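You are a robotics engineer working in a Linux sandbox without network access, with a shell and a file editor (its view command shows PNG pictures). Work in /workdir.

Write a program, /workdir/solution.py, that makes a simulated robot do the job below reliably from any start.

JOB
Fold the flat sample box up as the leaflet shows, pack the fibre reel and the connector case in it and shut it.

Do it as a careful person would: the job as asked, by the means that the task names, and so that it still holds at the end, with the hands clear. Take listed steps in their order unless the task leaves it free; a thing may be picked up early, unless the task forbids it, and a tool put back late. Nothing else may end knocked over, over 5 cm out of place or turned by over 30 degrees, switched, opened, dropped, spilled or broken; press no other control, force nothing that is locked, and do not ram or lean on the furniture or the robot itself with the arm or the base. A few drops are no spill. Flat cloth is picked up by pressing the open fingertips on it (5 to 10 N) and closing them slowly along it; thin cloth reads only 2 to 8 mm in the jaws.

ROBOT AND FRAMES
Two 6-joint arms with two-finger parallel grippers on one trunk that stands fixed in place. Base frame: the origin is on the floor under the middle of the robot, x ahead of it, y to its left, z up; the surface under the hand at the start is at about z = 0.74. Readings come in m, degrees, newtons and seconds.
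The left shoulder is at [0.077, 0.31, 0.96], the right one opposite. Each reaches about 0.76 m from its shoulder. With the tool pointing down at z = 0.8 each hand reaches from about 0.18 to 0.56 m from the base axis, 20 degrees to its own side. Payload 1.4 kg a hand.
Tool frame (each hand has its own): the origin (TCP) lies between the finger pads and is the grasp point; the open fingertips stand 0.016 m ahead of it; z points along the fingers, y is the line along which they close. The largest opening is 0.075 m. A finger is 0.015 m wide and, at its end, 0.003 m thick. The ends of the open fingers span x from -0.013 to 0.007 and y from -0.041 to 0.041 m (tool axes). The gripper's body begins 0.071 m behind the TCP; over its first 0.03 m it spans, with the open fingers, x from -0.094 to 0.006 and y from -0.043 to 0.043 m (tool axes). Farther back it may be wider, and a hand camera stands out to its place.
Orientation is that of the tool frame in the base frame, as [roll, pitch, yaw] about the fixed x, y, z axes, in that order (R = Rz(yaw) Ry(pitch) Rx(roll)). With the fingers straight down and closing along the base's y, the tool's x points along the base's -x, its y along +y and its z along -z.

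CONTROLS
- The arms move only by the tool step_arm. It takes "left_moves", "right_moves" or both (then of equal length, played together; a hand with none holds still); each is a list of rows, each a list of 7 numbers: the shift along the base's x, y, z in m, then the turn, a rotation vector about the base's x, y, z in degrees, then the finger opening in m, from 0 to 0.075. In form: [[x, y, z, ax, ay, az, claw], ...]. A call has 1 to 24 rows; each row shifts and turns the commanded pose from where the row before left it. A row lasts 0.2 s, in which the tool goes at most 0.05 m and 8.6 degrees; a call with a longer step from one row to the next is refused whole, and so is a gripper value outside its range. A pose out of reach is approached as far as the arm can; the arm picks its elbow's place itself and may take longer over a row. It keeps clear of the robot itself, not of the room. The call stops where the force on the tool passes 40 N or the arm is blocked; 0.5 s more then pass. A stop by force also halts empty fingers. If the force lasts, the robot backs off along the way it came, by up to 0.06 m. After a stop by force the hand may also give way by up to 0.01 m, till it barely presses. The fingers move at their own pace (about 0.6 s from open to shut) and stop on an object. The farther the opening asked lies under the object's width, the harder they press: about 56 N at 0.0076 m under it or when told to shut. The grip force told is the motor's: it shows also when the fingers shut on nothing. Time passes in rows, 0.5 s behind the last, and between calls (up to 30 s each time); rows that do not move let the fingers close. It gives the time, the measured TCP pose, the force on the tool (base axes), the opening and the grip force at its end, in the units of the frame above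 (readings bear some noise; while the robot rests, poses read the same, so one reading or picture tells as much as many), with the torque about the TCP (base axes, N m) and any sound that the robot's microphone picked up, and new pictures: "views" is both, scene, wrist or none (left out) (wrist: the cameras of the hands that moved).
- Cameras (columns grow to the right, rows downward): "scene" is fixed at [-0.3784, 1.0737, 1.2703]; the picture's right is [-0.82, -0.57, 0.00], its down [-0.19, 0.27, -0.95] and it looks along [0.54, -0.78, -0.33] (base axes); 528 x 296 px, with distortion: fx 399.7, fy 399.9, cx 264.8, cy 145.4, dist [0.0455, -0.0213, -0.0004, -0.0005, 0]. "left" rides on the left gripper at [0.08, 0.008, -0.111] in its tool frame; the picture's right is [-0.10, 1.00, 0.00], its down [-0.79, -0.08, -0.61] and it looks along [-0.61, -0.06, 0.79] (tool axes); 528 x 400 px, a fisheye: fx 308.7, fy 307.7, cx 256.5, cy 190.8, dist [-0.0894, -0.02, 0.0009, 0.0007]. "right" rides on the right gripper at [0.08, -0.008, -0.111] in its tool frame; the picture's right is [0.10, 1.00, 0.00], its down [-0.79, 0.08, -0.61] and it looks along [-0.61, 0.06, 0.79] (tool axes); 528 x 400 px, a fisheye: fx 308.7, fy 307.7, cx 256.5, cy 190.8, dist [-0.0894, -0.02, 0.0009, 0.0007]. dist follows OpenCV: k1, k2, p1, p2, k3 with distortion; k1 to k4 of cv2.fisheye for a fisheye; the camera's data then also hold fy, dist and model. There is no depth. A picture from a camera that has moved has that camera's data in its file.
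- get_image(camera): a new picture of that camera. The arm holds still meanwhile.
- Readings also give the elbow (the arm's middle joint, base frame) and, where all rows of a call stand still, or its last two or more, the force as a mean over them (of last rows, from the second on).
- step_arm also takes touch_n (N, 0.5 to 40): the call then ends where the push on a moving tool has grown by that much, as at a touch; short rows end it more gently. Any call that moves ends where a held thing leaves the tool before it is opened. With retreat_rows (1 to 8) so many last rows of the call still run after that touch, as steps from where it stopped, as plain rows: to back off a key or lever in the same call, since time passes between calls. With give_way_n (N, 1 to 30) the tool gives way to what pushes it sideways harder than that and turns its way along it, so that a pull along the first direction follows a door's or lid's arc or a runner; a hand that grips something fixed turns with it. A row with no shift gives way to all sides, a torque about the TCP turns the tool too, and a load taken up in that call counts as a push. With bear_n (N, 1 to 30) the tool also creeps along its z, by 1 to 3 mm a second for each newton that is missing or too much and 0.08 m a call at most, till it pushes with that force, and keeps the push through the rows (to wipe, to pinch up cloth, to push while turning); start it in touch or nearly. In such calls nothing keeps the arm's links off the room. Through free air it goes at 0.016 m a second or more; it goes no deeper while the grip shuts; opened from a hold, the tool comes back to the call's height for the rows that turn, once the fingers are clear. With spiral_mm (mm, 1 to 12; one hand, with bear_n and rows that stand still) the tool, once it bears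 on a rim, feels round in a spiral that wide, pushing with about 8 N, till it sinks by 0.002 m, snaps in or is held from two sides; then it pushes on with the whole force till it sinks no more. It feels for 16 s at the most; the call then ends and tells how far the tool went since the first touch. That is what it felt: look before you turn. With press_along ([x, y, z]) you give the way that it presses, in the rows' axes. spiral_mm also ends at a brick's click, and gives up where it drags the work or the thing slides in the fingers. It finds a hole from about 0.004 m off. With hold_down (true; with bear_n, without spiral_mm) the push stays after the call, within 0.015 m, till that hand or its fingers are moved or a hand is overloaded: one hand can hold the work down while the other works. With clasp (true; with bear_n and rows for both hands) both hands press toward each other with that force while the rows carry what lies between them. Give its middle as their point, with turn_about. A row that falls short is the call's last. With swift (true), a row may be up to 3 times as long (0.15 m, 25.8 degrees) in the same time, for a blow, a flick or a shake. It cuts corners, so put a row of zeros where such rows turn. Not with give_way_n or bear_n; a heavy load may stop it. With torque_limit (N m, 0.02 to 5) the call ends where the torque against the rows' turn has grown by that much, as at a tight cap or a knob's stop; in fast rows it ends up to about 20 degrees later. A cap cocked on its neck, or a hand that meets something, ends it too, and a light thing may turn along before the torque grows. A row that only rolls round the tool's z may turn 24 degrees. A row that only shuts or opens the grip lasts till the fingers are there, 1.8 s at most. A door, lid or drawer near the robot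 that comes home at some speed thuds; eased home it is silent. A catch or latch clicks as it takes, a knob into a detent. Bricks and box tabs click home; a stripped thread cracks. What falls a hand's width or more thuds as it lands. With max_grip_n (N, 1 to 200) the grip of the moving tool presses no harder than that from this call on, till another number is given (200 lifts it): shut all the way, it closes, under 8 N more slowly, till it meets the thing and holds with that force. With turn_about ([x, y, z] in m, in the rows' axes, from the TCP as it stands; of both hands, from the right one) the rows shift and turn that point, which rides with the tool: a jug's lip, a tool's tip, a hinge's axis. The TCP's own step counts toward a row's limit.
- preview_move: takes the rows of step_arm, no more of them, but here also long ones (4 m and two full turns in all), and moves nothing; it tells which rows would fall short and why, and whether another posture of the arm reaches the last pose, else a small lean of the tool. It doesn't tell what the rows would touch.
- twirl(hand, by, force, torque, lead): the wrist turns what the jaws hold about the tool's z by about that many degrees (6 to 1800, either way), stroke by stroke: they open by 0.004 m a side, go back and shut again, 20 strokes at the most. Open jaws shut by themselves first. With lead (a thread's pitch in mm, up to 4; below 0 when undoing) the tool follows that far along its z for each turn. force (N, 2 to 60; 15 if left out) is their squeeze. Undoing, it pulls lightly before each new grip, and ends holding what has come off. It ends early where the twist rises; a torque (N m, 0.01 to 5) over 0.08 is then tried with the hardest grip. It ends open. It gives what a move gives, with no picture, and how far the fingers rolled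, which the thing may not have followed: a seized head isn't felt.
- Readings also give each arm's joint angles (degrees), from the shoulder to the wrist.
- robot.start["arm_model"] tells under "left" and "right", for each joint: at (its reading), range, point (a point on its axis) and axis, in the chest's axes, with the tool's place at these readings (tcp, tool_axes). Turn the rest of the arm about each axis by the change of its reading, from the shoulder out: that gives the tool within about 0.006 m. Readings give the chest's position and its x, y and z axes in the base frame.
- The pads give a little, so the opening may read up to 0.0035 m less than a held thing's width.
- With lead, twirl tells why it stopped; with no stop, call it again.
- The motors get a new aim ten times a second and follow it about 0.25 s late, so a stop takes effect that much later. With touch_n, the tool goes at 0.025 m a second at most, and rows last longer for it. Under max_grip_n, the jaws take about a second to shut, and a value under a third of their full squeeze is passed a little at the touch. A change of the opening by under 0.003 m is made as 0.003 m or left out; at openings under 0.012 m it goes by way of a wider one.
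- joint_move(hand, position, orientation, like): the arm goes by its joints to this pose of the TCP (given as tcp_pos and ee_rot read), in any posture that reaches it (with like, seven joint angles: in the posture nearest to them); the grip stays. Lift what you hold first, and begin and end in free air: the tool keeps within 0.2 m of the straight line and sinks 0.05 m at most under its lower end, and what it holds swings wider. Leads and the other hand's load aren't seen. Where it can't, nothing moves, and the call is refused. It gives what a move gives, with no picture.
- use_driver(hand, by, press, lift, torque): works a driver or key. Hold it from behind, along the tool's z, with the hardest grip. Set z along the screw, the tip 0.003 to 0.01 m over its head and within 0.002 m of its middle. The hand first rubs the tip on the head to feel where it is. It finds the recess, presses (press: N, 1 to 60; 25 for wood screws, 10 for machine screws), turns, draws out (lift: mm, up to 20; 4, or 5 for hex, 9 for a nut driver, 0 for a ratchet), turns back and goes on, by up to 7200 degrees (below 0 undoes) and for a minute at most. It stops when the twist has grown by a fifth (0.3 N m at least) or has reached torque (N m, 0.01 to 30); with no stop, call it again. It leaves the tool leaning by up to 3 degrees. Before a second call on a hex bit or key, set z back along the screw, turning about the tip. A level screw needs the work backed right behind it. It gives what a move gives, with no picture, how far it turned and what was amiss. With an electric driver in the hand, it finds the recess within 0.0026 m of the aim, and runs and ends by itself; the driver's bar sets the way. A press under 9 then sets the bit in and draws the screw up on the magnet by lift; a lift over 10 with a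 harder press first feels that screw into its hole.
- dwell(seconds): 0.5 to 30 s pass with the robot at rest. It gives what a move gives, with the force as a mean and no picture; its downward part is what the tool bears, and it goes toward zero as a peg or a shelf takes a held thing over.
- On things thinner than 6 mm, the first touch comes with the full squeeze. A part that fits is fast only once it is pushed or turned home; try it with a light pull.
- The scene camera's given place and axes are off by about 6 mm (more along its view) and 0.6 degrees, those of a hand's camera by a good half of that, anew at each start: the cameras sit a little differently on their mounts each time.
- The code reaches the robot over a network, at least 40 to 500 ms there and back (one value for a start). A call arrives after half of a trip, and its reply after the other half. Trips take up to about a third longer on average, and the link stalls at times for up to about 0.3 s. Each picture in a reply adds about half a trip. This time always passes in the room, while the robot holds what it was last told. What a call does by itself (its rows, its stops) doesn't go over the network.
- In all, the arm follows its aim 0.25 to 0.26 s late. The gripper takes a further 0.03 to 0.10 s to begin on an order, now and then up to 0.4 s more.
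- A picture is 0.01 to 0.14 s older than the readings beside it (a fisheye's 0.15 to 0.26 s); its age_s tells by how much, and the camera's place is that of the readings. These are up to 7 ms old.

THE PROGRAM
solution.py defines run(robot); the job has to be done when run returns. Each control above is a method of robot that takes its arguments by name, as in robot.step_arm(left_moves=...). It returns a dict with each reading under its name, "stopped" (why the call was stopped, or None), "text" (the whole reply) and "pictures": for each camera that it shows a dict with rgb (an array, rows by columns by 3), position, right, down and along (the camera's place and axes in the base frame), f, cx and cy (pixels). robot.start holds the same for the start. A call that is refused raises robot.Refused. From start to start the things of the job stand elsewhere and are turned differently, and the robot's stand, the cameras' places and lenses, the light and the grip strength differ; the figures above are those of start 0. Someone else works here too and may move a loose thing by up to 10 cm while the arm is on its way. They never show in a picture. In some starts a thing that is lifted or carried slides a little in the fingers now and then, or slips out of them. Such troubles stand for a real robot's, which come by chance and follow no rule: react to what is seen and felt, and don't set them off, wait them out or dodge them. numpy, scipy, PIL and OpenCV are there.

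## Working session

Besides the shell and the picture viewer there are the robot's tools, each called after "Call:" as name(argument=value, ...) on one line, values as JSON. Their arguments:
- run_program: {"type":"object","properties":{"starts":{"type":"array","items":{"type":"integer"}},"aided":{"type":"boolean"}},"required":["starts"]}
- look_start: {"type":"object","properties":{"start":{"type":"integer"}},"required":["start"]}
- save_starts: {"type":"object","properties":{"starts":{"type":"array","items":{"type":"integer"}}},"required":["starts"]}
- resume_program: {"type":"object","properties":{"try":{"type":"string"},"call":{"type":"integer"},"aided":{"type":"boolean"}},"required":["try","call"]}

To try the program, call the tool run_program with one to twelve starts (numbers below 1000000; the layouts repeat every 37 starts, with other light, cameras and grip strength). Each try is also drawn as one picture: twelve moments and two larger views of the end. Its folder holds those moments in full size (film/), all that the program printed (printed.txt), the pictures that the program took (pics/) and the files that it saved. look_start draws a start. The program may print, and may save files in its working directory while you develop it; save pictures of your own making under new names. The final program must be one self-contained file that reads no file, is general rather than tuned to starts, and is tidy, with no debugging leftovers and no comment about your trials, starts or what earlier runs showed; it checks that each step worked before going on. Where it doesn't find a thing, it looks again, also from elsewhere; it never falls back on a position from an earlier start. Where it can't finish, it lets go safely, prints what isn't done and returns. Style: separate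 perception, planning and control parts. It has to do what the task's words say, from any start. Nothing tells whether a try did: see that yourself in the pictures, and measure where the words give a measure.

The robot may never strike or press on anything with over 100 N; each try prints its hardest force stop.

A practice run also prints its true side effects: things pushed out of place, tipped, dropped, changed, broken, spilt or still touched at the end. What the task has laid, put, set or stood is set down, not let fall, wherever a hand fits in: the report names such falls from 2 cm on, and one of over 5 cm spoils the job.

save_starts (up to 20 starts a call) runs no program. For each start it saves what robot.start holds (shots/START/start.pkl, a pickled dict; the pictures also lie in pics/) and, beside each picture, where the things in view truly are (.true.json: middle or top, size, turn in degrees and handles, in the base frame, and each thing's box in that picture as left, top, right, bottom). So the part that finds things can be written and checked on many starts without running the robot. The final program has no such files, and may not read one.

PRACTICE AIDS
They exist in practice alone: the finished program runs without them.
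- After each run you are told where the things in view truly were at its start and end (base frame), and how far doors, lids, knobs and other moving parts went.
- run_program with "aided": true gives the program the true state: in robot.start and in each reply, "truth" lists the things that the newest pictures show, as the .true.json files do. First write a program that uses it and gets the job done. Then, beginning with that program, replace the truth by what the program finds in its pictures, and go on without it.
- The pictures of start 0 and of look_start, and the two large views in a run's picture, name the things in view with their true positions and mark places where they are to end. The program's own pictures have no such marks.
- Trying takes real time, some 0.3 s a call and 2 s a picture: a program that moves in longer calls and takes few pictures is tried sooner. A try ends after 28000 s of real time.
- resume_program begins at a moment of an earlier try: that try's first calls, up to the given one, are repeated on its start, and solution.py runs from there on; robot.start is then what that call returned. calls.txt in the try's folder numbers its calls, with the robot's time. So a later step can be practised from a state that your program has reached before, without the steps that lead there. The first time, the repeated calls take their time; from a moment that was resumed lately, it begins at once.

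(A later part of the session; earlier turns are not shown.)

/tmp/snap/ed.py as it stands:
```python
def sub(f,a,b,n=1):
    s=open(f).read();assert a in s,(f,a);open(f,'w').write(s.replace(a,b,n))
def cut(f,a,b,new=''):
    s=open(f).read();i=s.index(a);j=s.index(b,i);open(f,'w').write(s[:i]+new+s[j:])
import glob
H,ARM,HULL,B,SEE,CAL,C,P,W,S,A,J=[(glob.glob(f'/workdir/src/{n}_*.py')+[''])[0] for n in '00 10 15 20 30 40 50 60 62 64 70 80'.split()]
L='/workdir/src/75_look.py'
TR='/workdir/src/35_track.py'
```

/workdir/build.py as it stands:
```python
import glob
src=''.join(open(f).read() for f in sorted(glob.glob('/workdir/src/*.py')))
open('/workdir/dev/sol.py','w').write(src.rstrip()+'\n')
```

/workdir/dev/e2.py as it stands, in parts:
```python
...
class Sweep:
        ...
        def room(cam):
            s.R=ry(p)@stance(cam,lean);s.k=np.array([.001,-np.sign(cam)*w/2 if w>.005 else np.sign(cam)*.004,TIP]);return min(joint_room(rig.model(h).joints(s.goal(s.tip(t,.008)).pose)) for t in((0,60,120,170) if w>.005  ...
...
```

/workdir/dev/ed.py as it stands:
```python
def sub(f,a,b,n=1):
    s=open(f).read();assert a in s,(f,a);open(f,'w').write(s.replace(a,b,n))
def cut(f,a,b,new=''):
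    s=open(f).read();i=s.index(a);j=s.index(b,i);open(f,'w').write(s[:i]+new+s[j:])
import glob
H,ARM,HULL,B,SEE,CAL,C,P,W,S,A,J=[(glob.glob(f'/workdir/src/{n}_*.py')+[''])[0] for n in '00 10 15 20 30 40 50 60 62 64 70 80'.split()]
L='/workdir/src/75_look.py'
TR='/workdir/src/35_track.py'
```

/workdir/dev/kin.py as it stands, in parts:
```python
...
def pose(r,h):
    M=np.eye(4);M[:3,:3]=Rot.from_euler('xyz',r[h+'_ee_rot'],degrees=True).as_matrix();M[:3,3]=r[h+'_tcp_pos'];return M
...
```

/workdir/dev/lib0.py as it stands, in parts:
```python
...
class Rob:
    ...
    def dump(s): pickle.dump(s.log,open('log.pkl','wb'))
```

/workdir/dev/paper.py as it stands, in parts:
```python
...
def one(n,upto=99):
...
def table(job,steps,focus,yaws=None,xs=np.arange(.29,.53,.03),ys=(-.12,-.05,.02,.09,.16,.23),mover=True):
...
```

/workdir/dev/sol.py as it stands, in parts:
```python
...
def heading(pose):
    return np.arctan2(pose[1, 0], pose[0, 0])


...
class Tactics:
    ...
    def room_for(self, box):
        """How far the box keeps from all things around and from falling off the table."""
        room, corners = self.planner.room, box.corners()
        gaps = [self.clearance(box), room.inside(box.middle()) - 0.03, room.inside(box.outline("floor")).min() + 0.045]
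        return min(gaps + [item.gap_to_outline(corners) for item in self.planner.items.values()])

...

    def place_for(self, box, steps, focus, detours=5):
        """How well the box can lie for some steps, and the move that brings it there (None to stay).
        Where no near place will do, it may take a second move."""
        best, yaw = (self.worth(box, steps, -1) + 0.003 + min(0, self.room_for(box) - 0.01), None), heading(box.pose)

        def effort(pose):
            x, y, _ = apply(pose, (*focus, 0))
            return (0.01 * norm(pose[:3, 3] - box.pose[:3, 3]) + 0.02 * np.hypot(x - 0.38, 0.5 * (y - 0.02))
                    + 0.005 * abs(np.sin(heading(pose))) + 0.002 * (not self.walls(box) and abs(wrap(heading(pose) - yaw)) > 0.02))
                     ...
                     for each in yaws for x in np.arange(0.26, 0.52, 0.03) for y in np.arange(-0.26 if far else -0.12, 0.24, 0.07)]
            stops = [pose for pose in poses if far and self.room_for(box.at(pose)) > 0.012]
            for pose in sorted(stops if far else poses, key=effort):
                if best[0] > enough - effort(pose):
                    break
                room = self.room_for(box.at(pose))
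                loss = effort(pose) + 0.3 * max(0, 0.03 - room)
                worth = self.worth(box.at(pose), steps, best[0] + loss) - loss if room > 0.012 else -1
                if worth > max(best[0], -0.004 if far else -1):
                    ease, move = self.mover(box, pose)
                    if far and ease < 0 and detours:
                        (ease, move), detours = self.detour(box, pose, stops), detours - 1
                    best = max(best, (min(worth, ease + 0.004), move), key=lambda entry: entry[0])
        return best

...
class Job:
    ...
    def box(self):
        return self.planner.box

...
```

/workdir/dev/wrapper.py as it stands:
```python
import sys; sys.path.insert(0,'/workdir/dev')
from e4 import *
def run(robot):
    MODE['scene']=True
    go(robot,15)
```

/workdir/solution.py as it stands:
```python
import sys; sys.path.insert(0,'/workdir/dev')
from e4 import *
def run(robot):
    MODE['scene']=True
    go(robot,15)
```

```bash
cd /workdir; (nohup python3 dev/paper.py 0 1 2 3 4 5 6 7 8 9 10 11 12 13 14 15 16 19 20 21 25 29 30 31 32 33 34 35 36 > /tmp/p1.txt 2>&1 &); sed -n 1,56p src/60_plan.py;  sed -n 104,260p src/60_plan.py
```

```text
# ---------------------------------------------------------------------------
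# Planning
# ---------------------------------------------------------------------------

HOVER = 0.06        # height from which the hands come down on their work
HOPELESS = -0.02   # leeway below which an option is not judged any further
AMPLE = 0.015       # leeway beyond which more is of no use


def stance(camera_side, lean=0, roll=0):
    """Tool orientation, fingers down. camera_side is the heading of the tool's x in degrees;
    lean tips the hand toward its camera, roll toward its +y finger."""
    return rz(camera_side) @ rx(180) @ ry(-lean) @ rx(roll)


def tilted(direction, angle, camera_side):
    """Tool orientation with the hand tipped by an angle toward a heading."""
    return turn(rz(direction)[:, 1], np.radians(angle)) @ stance(camera_side)


def placed(point, rotation, at=(0, 0, TIP)):
    """Tool pose that puts its point `at` on a point."""
    return frame(np.asarray(point) - rotation @ at, rotation)


def lowest_corner(rotation):
    """The point of the shut fingertips that meets a level surface."""
    corners = np.array(list(product((-0.005, 0.007), (-0.003, 0.003), [TIP])))
    weights = np.exp(-(corners - corners[0]) @ rotation[2] / 0.0004)
    return weights @ corners / weights.sum()


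def other(hand):
    return HANDS[hand == "left"]


def rest_pose(hand):
    return frame((0.31, 0.38 if hand == "left" else -0.38, 0.955), stance(180))


class Room:
    """Frames on the table's near edge and on the leaflet's foot, with x pointing away from the robot."""

    def __init__(self, edge, leaflet):
        self.edge, self.leaflet = edge, leaflet

    def inside(self, point):
        """How far a point lies inside the table's edge."""
        return (point - self.edge[:3, 3]) @ self.edge[:3, 0]

    def leaflet_gap(self, balls):
        x, y, z = apply(inv(self.leaflet), balls[:, :3]).T
        sides = np.array([0.47 * z - 0.88 * x, abs(y) - 0.215, z - 0.27])
        return (norm(np.maximum(sides, 0), axis=0) + np.minimum(sides.max(0), 0) - balls[:, 3]).min()


class Planner:
    """Chooses stances and ways that keep clear of the robot, the room, the box and the items.
    The poses of packed items are in the box's frame."""

    def __init__(self, rig, room, box):
        self.rig, self.room, self.box = rig, room, box
        self.items, self.packed, self.tried = {}, {}, []

    def leeway(self, balls, sent, box, touched):
        gaps = [gap_to_block(sent, *BODY_BLOCKS.transpose(1, 0, 2)[:, :, None]) - 0.02,
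                self.room.leaflet_gap(balls) - 0.012,
                (balls[BULK, 2] - balls[BULK, 3]).min() - TABLE_Z - 0.004,
                box.gap(balls[BULK]), 2 * box.gap(balls[FINGERS], touched)]
        gaps += [item.gap(balls) for name, item in self.items.items() if name not in touched]
        return min(gaps + [2 * item.gap(carried(inv(box.pose), balls)) + 0.005 for item in self.packed.values()])

    def reach(self, hand, goals, box=None, touched=()):
        """Judge goals for one hand; `touched` names what its fingers are meant to meet."""
        model, leeway, share = self.rig.model(hand), 1.0, 1.0
        joints = []
        for goal in goals:
            joints.append(model.joints(goal.pose))
            leeway = min(leeway, 0.0015 * (joint_room(joints[-1]) - 2))
            if leeway < 0:
                return Reach(hand, leeway - 0.05)
        hovering = [model.joints(frame(HOVER * UP) @ goal.pose) for goal in goals[:1] + goals[1:][-1:]]
        leeway = min(leeway, 0.003 * (min(map(joint_room, hovering)) - 1))
        balls, guarded = [], []
        for goal, q in zip(goals, joints):
            strain, given = strain_for(hand, q, goal.wrench)
            balls.append(model.hull(q, goal.width))
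            sent = hull(hand, q + strain, goal.width)
            guarded += [sent, hull(hand, q, 0)]
            leeway = min(leeway, 0.003 * joint_room(q + strain),
                         self.leeway(balls[-1], sent, goal.box or box or self.box, touched))
            share = min(share, given)
            if leeway < HOPELESS:
                return Reach(hand, leeway)
        guarded += [hull(hand, q, 0) for q in hovering if len(goals) > 1]
        stretch = max(0, 60 - np.degrees(min(q[2] for q in joints)))
        return Reach(hand, leeway, np.concatenate(balls), guarded, share, stretch)

    def standing(self, hand, q, width):
        """The room that a hand takes in free air."""
        return Reach(hand, 1.0, self.rig.model(hand).hull(q, width), [hull(hand, q, width)])

    def parked(self, hand):
        """The room that a hand takes where it is."""
        servo = self.rig.servos[hand]
        here = self.standing(hand, servo.q, servo.width)
        here.sent = np.r_[here.sent, [hull(hand, servo.q + servo.strain, servo.width)]]
        return here

    @staticmethod
    def worth(reach, cost, beside=None):
        leeway = reach.leeway
        if beside is not None and reach.balls is not None:
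            leeway = min(leeway, reach.leeway_to(beside))
        return min(leeway, AMPLE) + 3 * min(leeway, 0) - cost

    def ranked(self, hand, options, box=None, touched=(), beside=None):
        """Options (anything with key goals and a cost) as (worth, option, reach), best first."""
        judged = [(option, self.reach(hand, option.keys(), box, touched)) for option in options]
        ranking = [(self.worth(reach, self.cost(option) + 0.03 * (1 - reach.share) + option.FINE * reach.stretch, beside),
                    option, reach) for option, reach in judged]
        return sorted(ranking, key=lambda entry: -entry[0])

    def cost(self, option):
        """An option costs more if one like it has been tried in this step, evidently in vain."""
        return option.cost + 0.003 * sum(stroke.resembles(option) for stroke in self.tried)

    def best_pair(self, firsts, seconds, cost=lambda a, b: 0):
        """The best two options, one from each ranking, that can be carried out side by side."""
        best = (-np.inf, None, None)
        for worth_a, a, reach_a in firsts:
            for worth_b, b, reach_b in seconds:
                bound = min(worth_a, worth_b) + 0.3 * max(worth_a, worth_b) - cost(a, b)
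                if bound > best[0] and reach_a.balls is not None and reach_b.balls is not None:
                    apart = reach_a.leeway_to(reach_b)
                    worth = bound + min(apart - AMPLE, 0) + 3 * min(apart, 0)
                    if worth > best[0]:
                        best = (worth, a, b)
        return best

    def viewpoints(self, hand, focus, groups, stances):
        """Poses from which a hand's camera looks at a focus, as (share seen of some groups of points,
        goal, joint angles). A stance is (camera side, lean, roll, distance)."""
        rig, beside, found = self.rig, self.parked(other(hand)), []
        lens = rig.first_pictures[hand]
        for camera, lean, roll, distance in stances:
            goal = Goal(placed(focus, stance(camera, lean, roll), (-0.008, 0, distance)), rig.servos[hand].width)
            q = rig.model(hand).joints(goal.pose)
            if joint_room(q) < 4:
                continue
            here = self.standing(hand, q, goal.width)
            if min(self.leeway(here.balls, here.balls, self.box, ()), here.leeway_to(beside)) < 0.012:
                continue
            view = inv(rig.camera(hand, q))
            balls = carried(view, np.r_[here.balls, beside.balls])
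            balls = balls[norm(balls[:, :3], axis=1) > balls[:, 3] + 0.03]
            shares = []
            for points in groups:
                points = apply(view, points)
                along = balls[:, :3] @ (points / norm(points, axis=1)[:, None]).T
                hit = (along > 0) & ((balls[:, :3] ** 2).sum(1)[:, None] - along ** 2 < balls[:, 3:] ** 2)
                shares.append((lens.shows(lens.project(points), 14) & ~(hit & (along < norm(points, axis=1))).any(0)).mean())
            found.append((np.mean(shares), goal, q))
        return found

    def route(self, hand, end, width):
        """Joint angles by way of which a hand gets to the angles `end`, and the leeway that they lack."""
        model, start = self.rig.model(hand), self.rig.servos[hand].aim
        beside = self.parked(other(hand))

        def raised(q, height):
            pose = model.tool(q)
            inward = np.r_[sided(hand, frame(JOINT_POINTS[0]))[:2, 3] - pose[:2, 3], 0]
            higher = [model.joints(frame(height * UP + share * inward) @ pose) for share in (0, 0.07, 0.15)]
            return next((angles for angles in higher if joint_room(angles) > 1), q)

        def free(q):
            here = self.standing(hand, q, width)
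            balls = here.balls
            return min(self.leeway(balls, balls, self.box, ()), self.box.gap(balls), here.leeway_to(beside),
                       (balls[FINGERS, 2] - balls[FINGERS, 3]).min() - TABLE_Z)

        def lack(way):
            joints = spread_out([start, *way, end], np.radians(4))
            tips = np.array([model.tool(q)[:3, 3] for q in joints])
            wanted = np.minimum(ends + 0.25 * cdist(tips, tips[[0, -1]]) - 0.003, 0.02).min(1)
            return max(need - free(q) for need, q in zip(wanted, joints))

        def ways():
            yield []
            for height in (0.05, 0.11, 0.17):
                yield [raised(start, height), raised(end, height)]
            rest = model.joints(rest_pose(hand))
            for height in (0.04, 0.12):
                first, last = raised(start, height), raised(end, height)
                yield [first, np.r_[first[:5], last[5]], last]
                yield [first, np.r_[last[:5], first[5]], last]
                yield [first, np.r_[rest[:5], first[5]], np.r_[rest[:5], last[5]], last]
            for length, direction in product((0.06, 0.13), range(0, 360, 45)):
                first, last = (model.joints(frame(length * (rz(direction)[:, 0] + 0.3 * UP)) @ model.tool(q)) for q in (start, end))
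                if joint_room(first) > 1:
                    yield [first, raised(first, 0.06), raised(end, 0.06)]
                if joint_room(last) > 1:
                    yield [raised(start, 0.06), raised(last, 0.06), last]

        ends, best = np.array([free(start), free(end)]), ([], np.inf)
        for count, way in enumerate(ways()):
            best = min(best, (way + [end], lack(way)), key=lambda entry: entry[1])
            if best[1] <= (0 if count < 9 else 0.006):
                break
        return best[0], max(best[1], -ends[1])
```

```bash
cd /workdir/dev; cat > /tmp/d.py <<'EOF'
import sys; sys.path.insert(0,'/workdir/dev')
from paper import *
job=one(18,3)
b=job.box;print(b.pose[:2,3],np.degrees(heading(b.pose)),{k:round(v) for k,v in b.folds.items() if v}, job.tactics.room_for(b), job.planner.room.leaflet[:2,3],np.degrees(heading(job.planner.room.leaflet)),job.planner.room.edge[0,3])
table(job,[(job.tactics.pinch,('side',1))],(.06,0),yaws=[0,22,45,67,90,-22],ys=(-.19,-.12,-.05,.02,.09,.16))
EOF
timeout 550 python3 /tmp/d.py 2>&1 | cut -c1-200
```

```text
18: 0.40,0.05,11 e0.19 L0.55,0.17 | 3:m | 90c 196s cpu10 
[0.429 0.031] 10.582325371824414 {'lid': 26, 'back': -2, ('side', -1): 92, ('front ear', -1): -42, ('back ear', -1): -42} 0.014807256539497972 [0.55 0.17] 12.0 0.18500000000000005
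yaw 0 cols y (-0.19, -0.12, -0.05, 0.02, 0.09, 0.16)
0.29        r-29        r-29        r-29        r-29        r-29        r-29
0.32        r-19        r-19        r-19        r-19        r-19        r-19
0.35          r5          r5          r5          r5          r5          r5
0.38       -99|5       -99|5       -99|5       -99|5       -99|5       -99|5
0.41      -99|15      -99|15      -99|15      -99|15      -99|15      -99|15
0.44      -99|15      -99|15      -99|15      -99|15      -99|15      -99|15
0.47      -99|15      -99|15      -99|15      -99|15          r7         r-6
0.50      -99|15      -99|15          r7         r-6        r-19        r-31
0.53     -99|-99         r-6        r-19        r-32        r-44        r-57
yaw 22 cols y (-0.19, -0.12, -0.05, 0.02, 0.09, 0.16)
0.29        r-51        r-51        r-51        r-51        r-51        r-51
0.32        r-51        r-51        r-51        r-51        r-51        r-51
0.35        r-37        r-37        r-37        r-37        r-37        r-37
0.38        r-29        r-29        r-29        r-29        r-29        r-29
0.41         r-4         r-4         r-4         r-4         r-4         r-4
0.44          r6      -99|15      -99|15      -99|15      -99|15      -99|15
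0.47         r-0      -99|15      -99|15      -99|15          r9         r-3
0.50      -99|15      -99|15      -99|15         r-0        r-16        r-29
0.53      -99|15      -99|15          r9        r-13        r-42        r-55
yaw 45 cols y (-0.19, -0.12, -0.05, 0.02, 0.09, 0.16)
0.29        r-51        r-51        r-51        r-51        r-51        r-51
0.32        r-51        r-51        r-51        r-51        r-51        r-51
0.35        r-51        r-51        r-51        r-51        r-51        r-51
0.38        r-51        r-51        r-51        r-51        r-51        r-51
0.41        r-40        r-40        r-40        r-40        r-40        r-40
0.44        r-12        r-12        r-12        r-12        r-12        r-12
0.47         r10      -99|14      -99|15         r-7        r-20        r-32
0.50       -99|4      -99|10     -99|-99        r-26        r-46        r-58
0.53       -99|4     -99|-99     -99|-99        r-41        r-69        r-84
yaw 67 cols y (-0.19, -0.12, -0.05, 0.02, 0.09, 0.16)
0.29        r-51        r-51        r-51        r-51        r-51        r-51
0.32        r-51        r-51        r-51        r-51        r-51        r-51
0.35        r-51        r-51        r-51        r-51        r-51        r-51
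0.38        r-51        r-51        r-51        r-51        r-51        r-51
0.41        r-51        r-51        r-51        r-51        r-51        r-51
0.44        r-31        r-31        r-31        r-31        r-31        r-35
0.47         r-1         r-1         r-1        r-25        r-48        r-60
0.50     -99|-99     -99|-99         r-4        r-51        r-68        r-86
0.53     -99|-99     -99|-99        r-19        r-66        r-89       r-112
yaw 90 cols y (-0.19, -0.12, -0.05, 0.02, 0.09, 0.16)
0.29        r-51        r-51        r-51        r-51        r-51        r-51
0.32        r-51        r-51        r-51        r-51        r-51        r-51
0.35        r-51        r-51        r-51        r-51        r-51        r-51
0.38        r-51        r-51        r-51        r-51        r-51        r-51
0.41        r-35        r-35        r-35        r-35        r-35        r-35
0.44         r-5         r-5         r-9        r-26        r-38        r-51
0.47     -91|-99     -99|-99        r-12        r-51        r-64        r-77
0.50     -33|-99     -99|-99        r-37        r-65        r-90       r-103
0.53     -40|-99         r12        r-46        r-76       r-116       r-129
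yaw -22 cols y (-0.19, -0.12, -0.05, 0.02, 0.09, 0.16)
0.29        r-30        r-25        r-24        r-24        r-24        r-24
0.32        r-23        r-23        r-23        r-23        r-23        r-23
0.35        r-13        r-13        r-13        r-13        r-13        r-13
0.38          r6          r6          r6          r6          r6          r6
0.41       -7|15      -99|15      -99|15      -99|15          r2        r-11
0.44      -99|15      -99|15          r2        r-11        r-24        r-37
0.47          r1        r-12        r-24        r-37        r-50        r-47
0.50        r-25        r-37        r-50        r-63        r-76        r-67
0.53        r-30        r-63        r-76        r-89       r-102        r-93
```

```bash
cd /workdir/dev; cat > /tmp/d.py <<'EOF'
import sys; sys.path.insert(0,'/workdir/dev')
from paper import *
job=one(18,3)
pickle.dump((job.box.pose,job.box.folds),open('/tmp/b18.pkl','wb'))
table(job,[(job.tactics.pinch,('side',1))],(.06,0),yaws=[-45,-67,-90,-112,-135,-157,180,157],xs=np.arange(.26,.48,.03),ys=(-.26,-.19,-.12,-.05,.02,.09,.16))
print({k:v.pose[:2,3] for k,v in job.planner.items.items()})
EOF
timeout 550 python3 /tmp/d.py 2>&1 | cut -c1-200 | grep -v "^0... *\( *r-*[0-9]*\)*$"; cat /tmp/p1.txt | cut -c1-200
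```

```text
18: 0.40,0.05,11 e0.19 L0.55,0.17 | 3:m | 90c 196s cpu9 
yaw -45 cols y (-0.26, -0.19, -0.12, -0.05, 0.02, 0.09, 0.16)
0.41        5|15          r8         r-4        r-17        r-30        r-43        r-54
0.44     -99|-99        r-17        r-30        r-43        r-56        r-69        r-80
0.47     -99|-99        r-29        r-56        r-69        r-82        r-94       r-106
yaw -67 cols y (-0.26, -0.19, -0.12, -0.05, 0.02, 0.09, 0.16)
0.38      14|-99      17|-99        r-12        r-25        r-38        r-51        r-64
yaw -90 cols y (-0.26, -0.19, -0.12, -0.05, 0.02, 0.09, 0.16)
0.29      13|-99      16|-99      17|-99      17|-99      17|-99          r5         r-7
0.32      15|-99      16|-99      18|-99          r5         r-8        r-20        r-33
0.35      11|-99      16|-99         r-8        r-21        r-33        r-46        r-59
0.38       5|-99          r2        r-30        r-46        r-59        r-72        r-85
0.41     -10|-99        r-17        r-42        r-72        r-85        r-98       r-111
0.44     -99|-99        r-11        r-62        r-86       r-111       r-124       r-137
0.47     -99|-99        r-20        r-73       r-103       r-137       r-150       r-145
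yaw -112 cols y (-0.26, -0.19, -0.12, -0.05, 0.02, 0.09, 0.16)
0.26     -99|-99     -99|-99     -99|-99     -99|-99     -99|-99     -99|-99     -99|-99
0.29     -99|-99     -99|-99     -99|-99     -99|-99     -99|-99          r4         r-9
0.32     -99|-99     -99|-99     -99|-99          r4         r-9        r-22        r-35
0.35     -99|-99     -99|-99         r11        r-22        r-35        r-48        r-61
0.38     -99|-99     -99|-99          r4        r-48        r-61        r-74        r-86
0.41     -99|-99     -99|-99        r-18        r-45        r-86        r-99       r-112
0.44     -99|-99     -99|-99        r-19        r-61       r-108       r-125       r-138
0.47     -99|-99     -99|-99        r-36        r-76       r-101       r-151       r-164
yaw -135 cols y (-0.26, -0.19, -0.12, -0.05, 0.02, 0.09, 0.16)
0.26        r-55     -99|-99     -99|-99     -99|-99     -99|-99     -99|-99     -99|-99
0.29        r-48     -99|-99     -99|-99     -99|-99     -99|-99     -99|-99          r6
0.32        r-29     -99|-99     -99|-99     -99|-99          r6         r-7        r-20
0.35         r-9     -99|-99     -99|-99     -99|-99        r-11        r-33        r-46
0.38         r10     -99|-99     -99|-99         r-4        r-25        r-59        r-71
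0.41     -99|-99     -99|-99     -99|-99        r-23        r-51        r-67        r-97
0.44     -99|-99     -99|-99     -99|-99        r-28        r-62        r-90       r-123
0.47     -99|-99     -99|-99     -99|-99        r-33        r-87       r-116       r-129
yaw -157 cols y (-0.26, -0.19, -0.12, -0.05, 0.02, 0.09, 0.16)
0.26       r-110        r-46     -99|-99     -99|-99     -99|-99     -99|-99     -99|-99
0.29       r-114        r-48     -99|-99     -99|-99     -99|-99     -99|-99     -89|-99
0.32        r-99        r-38     -99|-99     -99|-99     -99|-99     -25|-99     -17|-99
0.35        r-72        r-27     -99|-99       2|-99       8|-99       8|-99          r2
0.38        r-46        r-13       6|-99      14|-99          r2        r-11        r-24
0.41        r-19     -99|-99       4|-99      16|-99        r-23        r-37        r-50
0.44          r7     -99|-99         r11         r-2        r-17        r-62        r-75
0.47     -99|-99         r-2        r-15        r-28        r-41        r-79       r-101
yaw 180 cols y (-0.26, -0.19, -0.12, -0.05, 0.02, 0.09, 0.16)
0.26       r-109        r-65          r5     -99|-99     -99|-99     -99|-99     -99|-99
0.29       r-125        r-61          r5     -99|-99     -99|-99     -99|-99     -99|-99
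0.32       r-131        r-61          r9     -99|-99     -99|-99     -99|-99     -99|-99
0.35       r-131        r-61          r9      12|-99      12|-99         r10         r-2
yaw 157 cols y (-0.26, -0.19, -0.12, -0.05, 0.02, 0.09, 0.16)
0.32       r-120        r-69         r-9     -16|-99     -16|-99     -16|-99     -16|-99
0.35       r-125        r-86        r-20      13|-99         r12         r-1        r-14
{'reel': array([ 0.28 , -0.435]), 'case': array([ 0.385, -0.435])}
```

```bash
cd /workdir; cat > /tmp/e.py <<'EOF'
import sys; sys.path.insert(0,'/workdir/dev')
from ed import *
sub(S,"if worth > max(best[0], -0.004 if far else -1):","if worth > max(best[0], -loss if far else -1):")
sub(S,"detours=5):","detours=10):")
EOF
python3 /tmp/e.py; python3 build.py; timeout 570 python3 dev/paper.py -v -u6 18 2>&1 | cut -c1-200 | tail -22; cat /tmp/p1.txt | cut -c1-200
```

```text
== 2 loosening the lid
   position 17 None
   plan lid 14 Prise:l(-90,-1,0)@[0.38 0.16] Hold:r@[0.38 0.15]z[0.1 0.1] None
   position 17 None
   plan lid 14 Lift:l(-90,45,0)@[0.38 0.16] Hold:r@[0.34 0.14]z[0.1 0.1] None
== 3 raising a side
   position 10 Slide:['l']->[0.43 0.03],11
   plan ('side', -1) 16 Pinch:r(-90,29,0)@[ 0.35 -0.02] None Hold:l@[0.36 0.18]z[-0.1 -0.2]
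   position 20 None
   plan ('side', -1) 17 Sweep:r(-90,22,18)@[ 0.35 -0.02] Hold:l@[0.42 0.07]z[-0.1 -0.2] None
== 4 raising a side
   position -7 Carry:r->[ 0.37 -0.22],-45
   plan ('side', 1) 5 Pinch:r(90,29,17)@[ 0.4  -0.31] None Hold:l@[ 0.47 -0.06]z[ 0.1 -0.1]
   position 11 None
   plan ('side', 1) 8 Sweep:r(90,22,18)@[ 0.4  -0.31] Hold:l@[ 0.4  -0.19]z[ 0.1 -0.4] None
== 5 tucking in a front ear
   position 12 Carry:r->[0.32 0.02],-0
   plan ('front ear', 1) 15 Tuck:r(-25,0,-25)@[ 0.41 -0.05] Hold:l@[0.28 0.12]z[-0.1 -0.2] None
== 6 tucking in a front ear
   position 15 Carry:l->[0.41 0.11],22
   plan ('front ear', -1) 18 Tuck:r(0,0,-14)@[0.36 0.01] Hold:l@[0.33 0.18]z[ 0.1 -0.2] None
18: 0.40,0.05,11 e0.19 L0.55,0.17 | 3:m 4:m5 5:m 6:m | 182c 395s cpu65 
0: 0.42,0.16,4 e0.21 L0.57,-0.03 | 2:m 3:m 4:m 5:m 6:m 7:m 8:m 9:m 10:m 11:m 12:m 13:m | 475c 970s cpu79 high60
1: 0.43,0.07,-3 e0.25 L0.61,0.14 | 2:m 3:m 4:m 5:m 6:m 7:m 8:m 9:m 10:m 11:m 13:2 15:m | 465c 954s cpu80 high60
```

```bash
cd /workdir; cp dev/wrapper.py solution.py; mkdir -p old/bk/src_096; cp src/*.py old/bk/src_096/
```

```text
(no output)
```

Call:
run_program(starts=[17,18,22,23,24,26,27,28,30,32,33,34], aided=true)

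```text
start 17: the program ran to its end; ended at 1700 s after 716 calls; force stops 1, the hardest at 40 N; side effects: none; picture: runs/096_start17/film.png
truly, at the start (base frame, m): flat sample box middle [0.473, 0.126, 0.741], turned -21.0 degrees; fibre reel middle [0.356, -0.121, 0.753], turned -115.0 degrees; flat sample box inside top [0.474, 0.128, 0.743], turned -21.0 degrees; connector case middle [0.491, -0.219, 0.752], turned 72.0 degrees; flat sample box left front ear middle [0.337, 0.071, 0.741], turned to -0.0 degrees (shut 90.0, open 0.0); flat sample box left side middle [0.372, 0.164, 0.741], turned to 0.0 degrees (shut 90.0, open 0.0); flat sample box front wall middle [0.439, 0.034, 0.741], turned to -0.0 degrees (shut 90.0, open 0.0); flat sample box wall top middle [0.43, 0.011, 0.741], turned to -0.0 degrees (shut 90.0, open 0.0); flat sample box left back ear middle [0.407, 0.256, 0.741], turned to 0.0 degrees (shut 90.0, open 0.0); flat sample box inner wall middle [0.421, -0.012, 0.741], turned to 0.0 degrees (shut 90.0, open 0.0); flat sample box back wall middle [0.508, 0.218, 0.741], turned to -0.0 degrees (shut 90.0, open 0.0); flat sample box right front ear middle [0.539, -0.006, 0.741], turned to -0.0 degrees (shut 90.0, open 0.0); flat sample box left lid wing middle [0.45, 0.343, 0.741], turned to 0.0 degrees (shut 90.0, open 0.0); flat sample box right side middle [0.575, 0.088, 0.741], turned to 0.0 degrees (shut 90.0, open 0.0); flat sample box lid middle [0.541, 0.305, 0.741], turned to 0.0 degrees (shut 90.0, open 0.0); flat sample box right back ear middle [0.609, 0.18, 0.741], turned to 0.0 degrees (shut 90.0, open 0.0)
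truly, at the end (base frame, m): flat sample box inside top [0.399, -0.038, 0.743], turned 22.0 degrees; flat sample box wall top middle [0.428, -0.108, 0.785], turned to 80.7 degrees (shut 90.0, open 0.0); flat sample box front wall middle [0.429, -0.111, 0.763], turned to 89.4 degrees (shut 90.0, open 0.0); flat sample box inner wall middle [0.426, -0.104, 0.764], turned to 98.3 degrees (shut 90.0, open 0.0); flat sample box lid flap middle [0.424, -0.1, 0.765], turned to 86.0 degrees (shut 90.0, open 0.0); flat sample box left side middle [0.32, -0.072, 0.763], turned to 91.4 degrees (shut 90.0, open 0.0); flat sample box left lid wing middle [0.324, -0.066, 0.767], turned to 96.7 degrees (shut 90.0, open 0.0); flat sample box lid middle [0.397, -0.033, 0.783], turned to 93.6 degrees (shut 90.0, open 0.0); flat sample box back wall middle [0.37, 0.032, 0.763], turned to 87.3 degrees (shut 90.0, open 0.0)
truly, parts that move: flat sample box left front ear turns from 90 (shut) to 0 (open) degrees: -0 at the start, -77.9 to 162 on the way, 89.6 at the end; flat sample box left side turns from 90 (shut) to 0 (open) degrees: 0 at the start, 0 to 160.4 on the way, 91.4 at the end; flat sample box front wall turns from 90 (shut) to 0 (open) degrees: -0 at the start, -0.3 to 90.6 on the way, 89.4 at the end; flat sample box wall top turns from 90 (shut) to 0 (open) degrees: -0 at the start, -0.1 to 97.4 on the way, 80.7 at the end; flat sample box left back ear turns from 90 (shut) to 0 (open) degrees: 0 at the start, -77.9 to 168.5 on the way, 91.9 at the end; flat sample box inner wall turns from 90 (shut) to 0 (open) degrees: 0 at the start, 0 to 108.6 on the way, 98.3 at the end; flat sample box back wall turns from 90 (shut) to 0 (open) degrees: -0 at the start, -3.4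 to 90.7 on the way, 87.3 at the end; flat sample box right front ear turns from 90 (shut) to 0 (open) degrees: -0 at the start, -78 to 164.8 on the way, 89.6 at the end
15:708 bad 1 real 1828 cpu 138

[716] end fr=89 rim=81 in=98 bk=87 lid=94 flap=86 sL=91 feL=90 beL=92 wL=97 sR=92 feR=90 beR=92 wR=98 [ 0.4  -0.04] 22.5 tilt 0

start 18: the program ran to its end; ended at 504 s after 193 calls; force stops 0; side effects: none; picture: runs/096_start18/film.png
truly, at the start (base frame, m): flat sample box middle [0.398, 0.046, 0.741], turned 11.0 degrees; fibre reel middle [0.58, -0.187, 0.753], turned -28.0 degrees; flat sample box inside top [0.398, 0.048, 0.743], turned 11.0 degrees; connector case middle [0.405, -0.185, 0.752], turned -50.0 degrees; flat sample box left back ear middle [0.274, 0.122, 0.741], turned to 0.0 degrees (shut 90.0, open 0.0); flat sample box left side middle [0.292, 0.026, 0.741], turned to 0.0 degrees (shut 90.0, open 0.0); flat sample box back wall middle [0.38, 0.143, 0.741], turned to -0.0 degrees (shut 90.0, open 0.0); flat sample box left lid wing middle [0.266, 0.219, 0.741], turned to 0.0 degrees (shut 90.0, open 0.0); flat sample box lid middle [0.363, 0.234, 0.741], turned to 0.0 degrees (shut 90.0, open 0.0); flat sample box left front ear middle [0.31, -0.072, 0.741], turned to -0.0 degrees (shut 90.0, open 0.0); flat sample box front wall middle [0.416, -0.05, 0.741], turned to -0.0 degrees (shut 90.0, open 0.0); flat sample box right back ear middle [0.486, 0.162, 0.741], turned to 0.0 degrees (shut 90.0, open 0.0); flat sample box right side middle [0.504, 0.066, 0.741], turned to 0.0 degrees (shut 90.0, open 0.0); flat sample box wall top middle [0.421, -0.075, 0.741], turned to -0.0 degrees (shut 90.0, open 0.0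); flat sample box inner wall middle [0.425, -0.099, 0.741], turned to 0.0 degrees (shut 90.0, open 0.0); flat sample box right lid wing middle [0.459, 0.255, 0.741], turned to 0.0 degrees (shut 90.0, open 0.0)
truly, at the end (base frame, m): flat sample box middle [0.418, 0.029, 0.742], turned 12.0 degrees; flat sample box inside top [0.418, 0.031, 0.743], turned 12.0 degrees; connector case middle [0.386, -0.438, 0.752], turned -1.0 degrees; flat sample box left side middle [0.336, 0.011, 0.763], turned to 96.3 degrees (shut 90.0, open 0.0); flat sample box front wall middle [0.439, -0.067, 0.742], turned to 0.3 degrees (shut 90.0, open 0.0); flat sample box right side middle [0.524, 0.052, 0.742], turned to 1.2 degrees (shut 90.0, open 0.0); flat sample box wall top middle [0.445, -0.091, 0.742], turned to 0.2 degrees (shut 90.0, open 0.0); flat sample box back wall middle [0.397, 0.125, 0.741], turned to -0.0 degrees (shut 90.0, open 0.0); flat sample box lid flap middle [0.36, 0.293, 0.796], turned to 1.4 degrees (shut 90.0, open 0.0); flat sample box right front ear middle [0.545, -0.046, 0.742], turned to 1.1 degrees (shut 90.0, open 0.0); flat sample box left front ear middle [0.337, -0.083, 0.765], turned to -45.0 degrees (shut 90.0, open 0.0); flat sample box inner wall middle [0.45, -0.115, 0.742], turned to 0.1 degrees (shut 90.0, open 0.0); flat sample box left back ear middle [0.3, 0.096, 0.765], turned to -45.1 degrees (shut 90.0, open 0.0); flat sample box right back ear middle [0.503, 0.148, 0.742], turned to 1.2 degrees (shut 90.0, open 0.0); flat sample box lid middle [0.378, 0.212, 0.766], turned to 19.6 degrees (shut 90.0, open 0.0); flat sample box right lid wing middle [0.474, 0.235, 0.767], turned to 0.0 degrees (shut 90.0, open 0.0)
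truly, parts that move: flat sample box left back ear turns from 90 (shut) to 0 (open) degrees: 0 at the start, -78.9 to 0 on the way, -45.1 at the end; flat sample box left side turns from 90 (shut) to 0 (open) degrees: 0 at the start, 0 to 161.1 on the way, 96.3 at the end; flat sample box back wall turns from 90 (shut) to 0 (open) degrees: -0 at the start, -2.1 to 0.5 on the way, -0 at the end; flat sample box left lid wing turns from 90 (shut) to 0 (open) degrees: 0 at the start, 0 to 0.1 on the way, 0.1 at the end; flat sample box lid turns from 90 (shut) to 0 (open) degrees: 0 at the start, 0 to 60.8 on the way, 19.6 at the end; flat sample box left front ear turns from 90 (shut) to 0 (open) degrees: -0 at the start, -78.9 to -0 on the way, -45 at the end; flat sample box front wall turns from 90 (shut) to 0 (open) degrees: -0 at the start, -0 to 1.6 on the way, 0.3 at the end; flat sample box right back ear turns from 90 (shut) to 0 (open) degrees: 0 at the start, 0 to 2 on the way, 1.2 at the end
3:178 tures=job.lookout.pictures*(i==0);ck(job,str(i));brief=[f'{i}:{spy.n}']
                                               ~~~~~~~~~~~^^^^^
AssertionError: GAVE UP
 bad 0 real 674 cpu 166

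[193] end lid=20 flap=1 sL=96 feL=-45 beL=-45 sR=1 feR=1 beR=1 [0.418 0.029] 12.6 tilt 0

start 22: the program ran to its end; ended at 1881 s after 785 calls; force stops 0; side effects: none; picture: runs/096_start22/film.png
truly, at the start (base frame, m): flat sample box middle [0.478, 0.09, 0.741], turned 3.0 degrees; fibre reel middle [0.488, -0.15, 0.753], turned -32.0 degrees; flat sample box inside top [0.478, 0.092, 0.743], turned 3.0 degrees; connector case middle [0.416, -0.366, 0.752], turned -14.0 degrees; flat sample box left lid wing middle [0.369, 0.279, 0.741], turned to 0.0 degrees (shut 90.0, open 0.0); flat sample box lid flap middle [0.463, 0.37, 0.741], turned to 0.0 degrees (shut 90.0, open 0.0); flat sample box lid middle [0.468, 0.281, 0.741], turned to 0.0 degrees (shut 90.0, open 0.0); flat sample box left back ear middle [0.365, 0.182, 0.741], turned to 0.0 degrees (shut 90.0, open 0.0); flat sample box back wall middle [0.473, 0.188, 0.741], turned to -0.0 degrees (shut 90.0, open 0.0); flat sample box right lid wing middle [0.566, 0.289, 0.741], turned to 0.0 degrees (shut 90.0, open 0.0)
truly, at the end (base frame, m): flat sample box inside top [0.412, -0.042, 0.743], turned 22.0 degrees; flat sample box wall top middle [0.44, -0.112, 0.785], turned to 80.2 degrees (shut 90.0, open 0.0); flat sample box front wall middle [0.441, -0.115, 0.763], turned to 89.4 degrees (shut 90.0, open 0.0); flat sample box inner wall middle [0.439, -0.109, 0.765], turned to 98.7 degrees (shut 90.0, open 0.0); flat sample box lid flap middle [0.437, -0.105, 0.765], turned to 86.4 degrees (shut 90.0, open 0.0); flat sample box left side middle [0.333, -0.076, 0.763], turned to 91.4 degrees (shut 90.0, open 0.0); flat sample box left lid wing middle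 [0.337, -0.07, 0.767], turned to 97.4 degrees (shut 90.0, open 0.0); flat sample box lid middle [0.41, -0.038, 0.783], turned to 93.2 degrees (shut 90.0, open 0.0); flat sample box back wall middle [0.384, 0.028, 0.763], turned to 87.6 degrees (shut 90.0, open 0.0); flat sample box right lid wing middle [0.485, -0.01, 0.767], turned to 98.0 degrees (shut 90.0, open 0.0)
truly, parts that move: flat sample box left lid wing turns from 90 (shut) to 0 (open) degrees: 0 at the start, 0 to 172 on the way, 97.4 at the end; flat sample box lid flap turns from 90 (shut) to 0 (open) degrees: 0 at the start, 0 to 129.9 on the way, 86.4 at the end; flat sample box lid turns from 90 (shut) to 0 (open) degrees: 0 at the start, 0 to 93.2 on the way, 93.2 at the end; flat sample box left back ear turns from 90 (shut) to 0 (open) degrees: 0 at the start, -76 to 172 on the way, 94.3 at the end; flat sample box back wall turns from 90 (shut) to 0 (open) degrees: -0 at the start, -2.8 to 90.9 on the way, 87.6 at the end; flat sample box right lid wing turns from 90 (shut) to 0 (open) degrees: 0 at the start, 0 to 172 on the way, 98 at the end; flat sample box inner wall turns from 90 (shut) to 0 (open) degrees: 0 at the start, 0 to 109.5 on the way, 98.7 at the end; flat sample box left front ear turns from 90 (shut) to 0 (open) degrees: -0 at the start, -76 to 161 on the way, 89.6 at the end
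15:777 bad 0 real 2006 cpu 140

[785] end fr=89 rim=80 in=99 bk=88 lid=93 flap=86 sL=91 feL=90 beL=94 wL=97 sR=91 feR=90 beR=94 wR=98 [ 0.413 -0.044] 21.7 tilt 0

start 23: the program ran to its end; ended at 1684 s after 684 calls; force stops 0; side effects: none; picture: runs/096_start23/film.png
truly, at the start (base frame, m): flat sample box middle [0.432, 0.203, 0.741], turned 8.0 degrees; fibre reel middle [0.351, -0.161, 0.753], turned -125.0 degrees; flat sample box inside top [0.432, 0.205, 0.743], turned 8.0 degrees; connector case middle [0.518, -0.162, 0.752], turned 74.0 degrees; flat sample box left side middle [0.325, 0.189, 0.741], turned to 0.0 degrees (shut 90.0, open 0.0); flat sample box left back ear middle [0.312, 0.286, 0.741], turned to 0.0 degrees (shut 90.0, open 0.0); flat sample box left front ear middle [0.338, 0.089, 0.741], turned to -0.0 degrees (shut 90.0, open 0.0); flat sample box back wall middle [0.419, 0.301, 0.741], turned to -0.0 degrees (shut 90.0, open 0.0); flat sample box front wall middle [0.445, 0.106, 0.741], turned to -0.0 degrees (shut 90.0, open 0.0); flat sample box wall top middle [0.448, 0.081, 0.741], turned to -0.0 degrees (shut 90.0, open 0.0); flat sample box left lid wing middle [0.309, 0.383, 0.741], turned to 0.0 degrees (shut 90.0, open 0.0); flat sample box inner wall middle [0.452, 0.057, 0.741], turned to 0.0 degrees (shut 90.0, open 0.0); flat sample box lid middle [0.407, 0.393, 0.741], turned to 0.0 degrees (shut 90.0, open 0.0); flat sample box right side middle [0.539, 0.217, 0.741], turned to 0.0 degrees (shut 90.0, open 0.0); flat sample box right back ear middle [0.526, 0.314, 0.741], turned to 0.0 degrees (shut 90.0, open 0.0); flat sample box right front ear middle [0.552, 0.118, 0.741], turned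 to -0.0 degrees (shut 90.0, open 0.0)
truly, at the end (base frame, m): flat sample box middle [0.395, -0.043, 0.741], turned 22.0 degrees; flat sample box inside top [0.395, -0.041, 0.743], turned 22.0 degrees; flat sample box wall top middle [0.423, -0.111, 0.785], turned to 78.4 degrees (shut 90.0, open 0.0); flat sample box front wall middle [0.424, -0.114, 0.763], turned to 89.5 degrees (shut 90.0, open 0.0); flat sample box inner wall middle [0.422, -0.108, 0.765], turned to 100.4 degrees (shut 90.0, open 0.0); flat sample box left side middle [0.316, -0.075, 0.763], turned to 91.0 degrees (shut 90.0, open 0.0); flat sample box left lid wing middle [0.318, -0.069, 0.766], turned to 91.8 degrees (shut 90.0, open 0.0); flat sample box lid middle [0.393, -0.037, 0.782], turned to 94.4 degrees (shut 90.0, open 0.0); flat sample box back wall middle [0.366, 0.029, 0.763], turned to 87.6 degrees (shut 90.0, open 0.0); leaflet middle [0.687, 0.179, 0.873], turned -81.0 degrees
truly, parts that move: flat sample box left side turns from 90 (shut) to 0 (open) degrees: 0 at the start, 0 to 159.9 on the way, 91 at the end; flat sample box left back ear turns from 90 (shut) to 0 (open) degrees: 0 at the start, -76.3 to 172 on the way, 93 at the end; flat sample box left front ear turns from 90 (shut) to 0 (open) degrees: -0 at the start, -76.4 to 160.9 on the way, 89.6 at the end; flat sample box back wall turns from 90 (shut) to 0 (open) degrees: -0 at the start, -2.1 to 90.7 on the way, 87.6 at the end; flat sample box front wall turns from 90 (shut) to 0 (open) degrees: -0 at the start, -0.2 to 90.6 on the way, 89.5 at the end; flat sample box wall top turns from 90 (shut) to 0 (open) degrees: -0 at the start, -0 to 97.2 on the way, 78.4 at the end; flat sample box left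 lid wing turns from 90 (shut) to 0 (open) degrees: 0 at the start, 0 to 163.8 on the way, 91.8 at the end; flat sample box inner wall turns from 90 (shut) to 0 (open) degrees: 0 at the start, 0 to 110 on the way, 100.4 at the end
15:676 bad 0 real 1825 cpu 135

[684] end fr=90 rim=78 in=100 bk=88 lid=94 flap=85 sL=91 feL=90 beL=93 wL=92 sR=91 feR=90 beR=93 wR=98 [ 0.395 -0.043] 22.1 tilt 0

start 24: the program ran to its end; ended at 1953 s after 826 calls; force stops 1, the hardest at 40 N; side effects: none; picture: runs/096_start24/film.png
truly, at the start (base frame, m): flat sample box middle [0.335, 0.255, 0.741], turned 170.0 degrees; fibre reel middle [0.24, -0.115, 0.753], turned 58.0 degrees; flat sample box inside top [0.335, 0.254, 0.743], turned 170.0 degrees; connector case middle [0.459, -0.143, 0.752], turned -134.0 degrees; flat sample box back wall middle [0.318, 0.158, 0.741], turned to -0.0 degrees (shut 90.0, open 0.0); flat sample box left back ear middle [0.425, 0.14, 0.741], turned to 0.0 degrees (shut 90.0, open 0.0); flat sample box left side middle [0.442, 0.236, 0.741], turned to 0.0 degrees (shut 90.0, open 0.0); flat sample box lid middle [0.302, 0.067, 0.741], turned to 0.0 degrees (shut 90.0, open 0.0); flat sample box right back ear middle [0.212, 0.178, 0.741], turned to 0.0 degrees (shut 90.0, open 0.0); flat sample box right side middle [0.229, 0.274, 0.741], turned to 0.0 degrees (shut 90.0, open 0.0); flat sample box left lid wing middle [0.399, 0.047, 0.741], turned to 0.0 degrees (shut 90.0, open 0.0); flat sample box front wall middle [0.352, 0.352, 0.741], turned to -0.0 degrees (shut 90.0, open 0.0); flat sample box right lid wing middle [0.205, 0.081, 0.741], turned to 0.0 degrees (shut 90.0, open 0.0); flat sample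 box left front ear middle [0.459, 0.335, 0.741], turned to -0.0 degrees (shut 90.0, open 0.0); flat sample box wall top middle [0.357, 0.376, 0.741], turned to -0.0 degrees (shut 90.0, open 0.0); flat sample box right front ear middle [0.246, 0.373, 0.741], turned to -0.0 degrees (shut 90.0, open 0.0)
truly, at the end (base frame, m): flat sample box middle [0.369, 0.17, 0.741], turned -179.0 degrees; fibre reel middle [0.366, 0.195, 0.756], turned -32.0 degrees; flat sample box inside top [0.369, 0.168, 0.743], turned -179.0 degrees; connector case middle [0.374, 0.143, 0.755], turned 18.0 degrees; flat sample box wall top middle [0.368, 0.243, 0.785], turned to 80.1 degrees (shut 90.0, open 0.0); flat sample box front wall middle [0.367, 0.246, 0.763], turned to 89.4 degrees (shut 90.0, open 0.0); flat sample box inner wall middle [0.368, 0.239, 0.765], turned to 98.8 degrees (shut 90.0, open 0.0); flat sample box lid flap middle [0.368, 0.235, 0.761], turned to 84.2 degrees (shut 90.0, open 0.0); flat sample box lid middle [0.369, 0.163, 0.781], turned to 95.3 degrees (shut 90.0, open 0.0); flat sample box right side middle [0.283, 0.168, 0.763], turned to 91.7 degrees (shut 90.0, open 0.0); flat sample box right lid wing middle [0.289, 0.163, 0.765], turned to 99.0 degrees (shut 90.0, open 0.0); flat sample box left lid wing middle [0.449, 0.166, 0.765], turned to 97.0 degrees (shut 90.0, open 0.0); flat sample box left side middle [0.455, 0.171, 0.763], turned to 91.8 degrees (shut 90.0, open 0.0); flat sample box right back ear middle [0.309, 0.095, 0.762], turned to 89.4 degrees (shut 90.0, open 0.0); flat sample box back wall middle [0.37, 0.092, 0.763], turned to 87.3 degrees (shut 90.0, open 0.0); flat sample box left back ear middle [0.431, 0.097, 0.762], turned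 to 89.4 degrees (shut 90.0, open 0.0)
truly, parts that move: flat sample box back wall turns from 90 (shut) to 0 (open) degrees: -0 at the start, -3 to 88 on the way, 87.3 at the end; flat sample box left back ear turns from 90 (shut) to 0 (open) degrees: 0 at the start, -77.5 to 165.1 on the way, 89.4 at the end; flat sample box left side turns from 90 (shut) to 0 (open) degrees: 0 at the start, 0 to 160.3 on the way, 91.8 at the end; flat sample box lid turns from 90 (shut) to 0 (open) degrees: 0 at the start, 0 to 95.3 on the way, 95.3 at the end; flat sample box right back ear turns from 90 (shut) to 0 (open) degrees: 0 at the start, -73.5 to 170.5 on the way, 89.4 at the end; flat sample box right side turns from 90 (shut) to 0 (open) degrees: 0 at the start, 0 to 159 on the way, 91.7 at the end; flat sample box left lid wing turns from 90 (shut) to 0 (open) degrees: 0 at the start, 0 to 172 on the way, 97 at the end; flat sample box front wall turns from 90 (shut) to 0 (open) degrees: -0 at the start, -0.4 to 90.9 on the way, 89.4 at the end
15:818 bad 4 real 2239 cpu 194

[826] end fr=89 rim=80 in=99 bk=87 lid=95 flap=84 sL=92 feL=90 beL=89 wL=97 sR=92 feR=90 beR=89 wR=99 [0.369 0.17 ] -178.9 tilt 0

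start 26: the program ran to its end; ended at 1798 s after 759 calls; force stops 0; side effects: none; picture: runs/096_start26/film.png
truly, at the start (base frame, m): flat sample box middle [0.426, 0.158, 0.741], turned -18.0 degrees; fibre reel middle [0.513, -0.081, 0.753], turned 13.0 degrees; flat sample box inside top [0.426, 0.159, 0.743], turned -18.0 degrees; connector case middle [0.365, -0.26, 0.752], turned -80.0 degrees; flat sample box left front ear middle [0.292, 0.096, 0.741], turned to -0.0 degrees (shut 90.0, open 0.0); flat sample box left side middle [0.323, 0.192, 0.741], turned to 0.0 degrees (shut 90.0, open 0.0); flat sample box front wall middle [0.395, 0.064, 0.741], turned to -0.0 degrees (shut 90.0, open 0.0); flat sample box wall top middle [0.387, 0.041, 0.741], turned to -0.0 degrees (shut 90.0, open 0.0); flat sample box inner wall middle [0.379, 0.018, 0.741], turned to 0.0 degrees (shut 90.0, open 0.0); flat sample box left back ear middle [0.354, 0.284, 0.741], turned to 0.0 degrees (shut 90.0, open 0.0); flat sample box back wall middle [0.456, 0.251, 0.741], turned to -0.0 degrees (shut 90.0, open 0.0); flat sample box right front ear middle [0.497, 0.029, 0.741], turned to -0.0 degrees (shut 90.0, open 0.0); flat sample box right side middle [0.528, 0.124, 0.741], turned to 0.0 degrees (shut 90.0, open 0.0); flat sample box left lid wing middle [0.393, 0.373, 0.741], turned to 0.0 degrees (shut 90.0, open 0.0); flat sample box right back ear middle [0.559, 0.217, 0.741], turned to 0.0 degrees (shut 90.0, open 0.0); flat sample box lid middle [0.485, 0.34, 0.741], turned to 0.0 degrees (shut 90.0, open 0.0)
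truly, at the end (base frame, m): flat sample box inside top [0.383, -0.014, 0.743], turned 0.0 degrees; flat sample box wall top middle [0.383, -0.089, 0.785], turned to 82.3 degrees (shut 90.0, open 0.0); flat sample box front wall middle [0.383, -0.092, 0.763], turned to 89.4 degrees (shut 90.0, open 0.0); flat sample box inner wall middle [0.383, -0.085, 0.764], turned to 96.7 degrees (shut 90.0, open 0.0); flat sample box lid flap middle [0.383, -0.081, 0.768], turned to 87.0 degrees (shut 90.0, open 0.0); flat sample box back wall middle [0.384, 0.062, 0.763], turned to 87.2 degrees (shut 90.0, open 0.0); flat sample box left side middle [0.298, -0.015, 0.763], turned to 91.5 degrees (shut 90.0, open 0.0); flat sample box left lid wing middle [0.303, -0.011, 0.769], turned to 95.1 degrees (shut 90.0, open 0.0); flat sample box lid middle [0.383, -0.009, 0.785], turned to 92.4 degrees (shut 90.0, open 0.0); flat sample box right side middle [0.469, -0.016, 0.763], turned to 91.7 degrees (shut 90.0, open 0.0)
truly, parts that move: flat sample box left front ear turns from 90 (shut) to 0 (open) degrees: -0 at the start, -77.9 to 157.2 on the way, 89.6 at the end; flat sample box left side turns from 90 (shut) to 0 (open) degrees: 0 at the start, 0 to 160.5 on the way, 91.5 at the end; flat sample box front wall turns from 90 (shut) to 0 (open) degrees: -0 at the start, -0.1 to 90.6 on the way, 89.4 at the end; flat sample box wall top turns from 90 (shut) to 0 (open) degrees: -0 at the start, -0 to 97.4 on the way, 82.3 at the end; flat sample box inner wall turns from 90 (shut) to 0 (open) degrees: 0 at the start, 0 to 109.3 on the way, 96.7 at the end; flat sample box left back ear turns from 90 (shut) to 0 (open) degrees: 0 at the start, -77.9 to 171.2 on the way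, 91.9 at the end; flat sample box back wall turns from 90 (shut) to 0 (open) degrees: -0 at the start, -2.1 to 90.7 on the way, 87.2 at the end; flat sample box right front ear turns from 90 (shut) to 0 (open) degrees: -0 at the start, -77.3 to 158.5 on the way, 89.6 at the end
15:751 bad 1 real 1997 cpu 158

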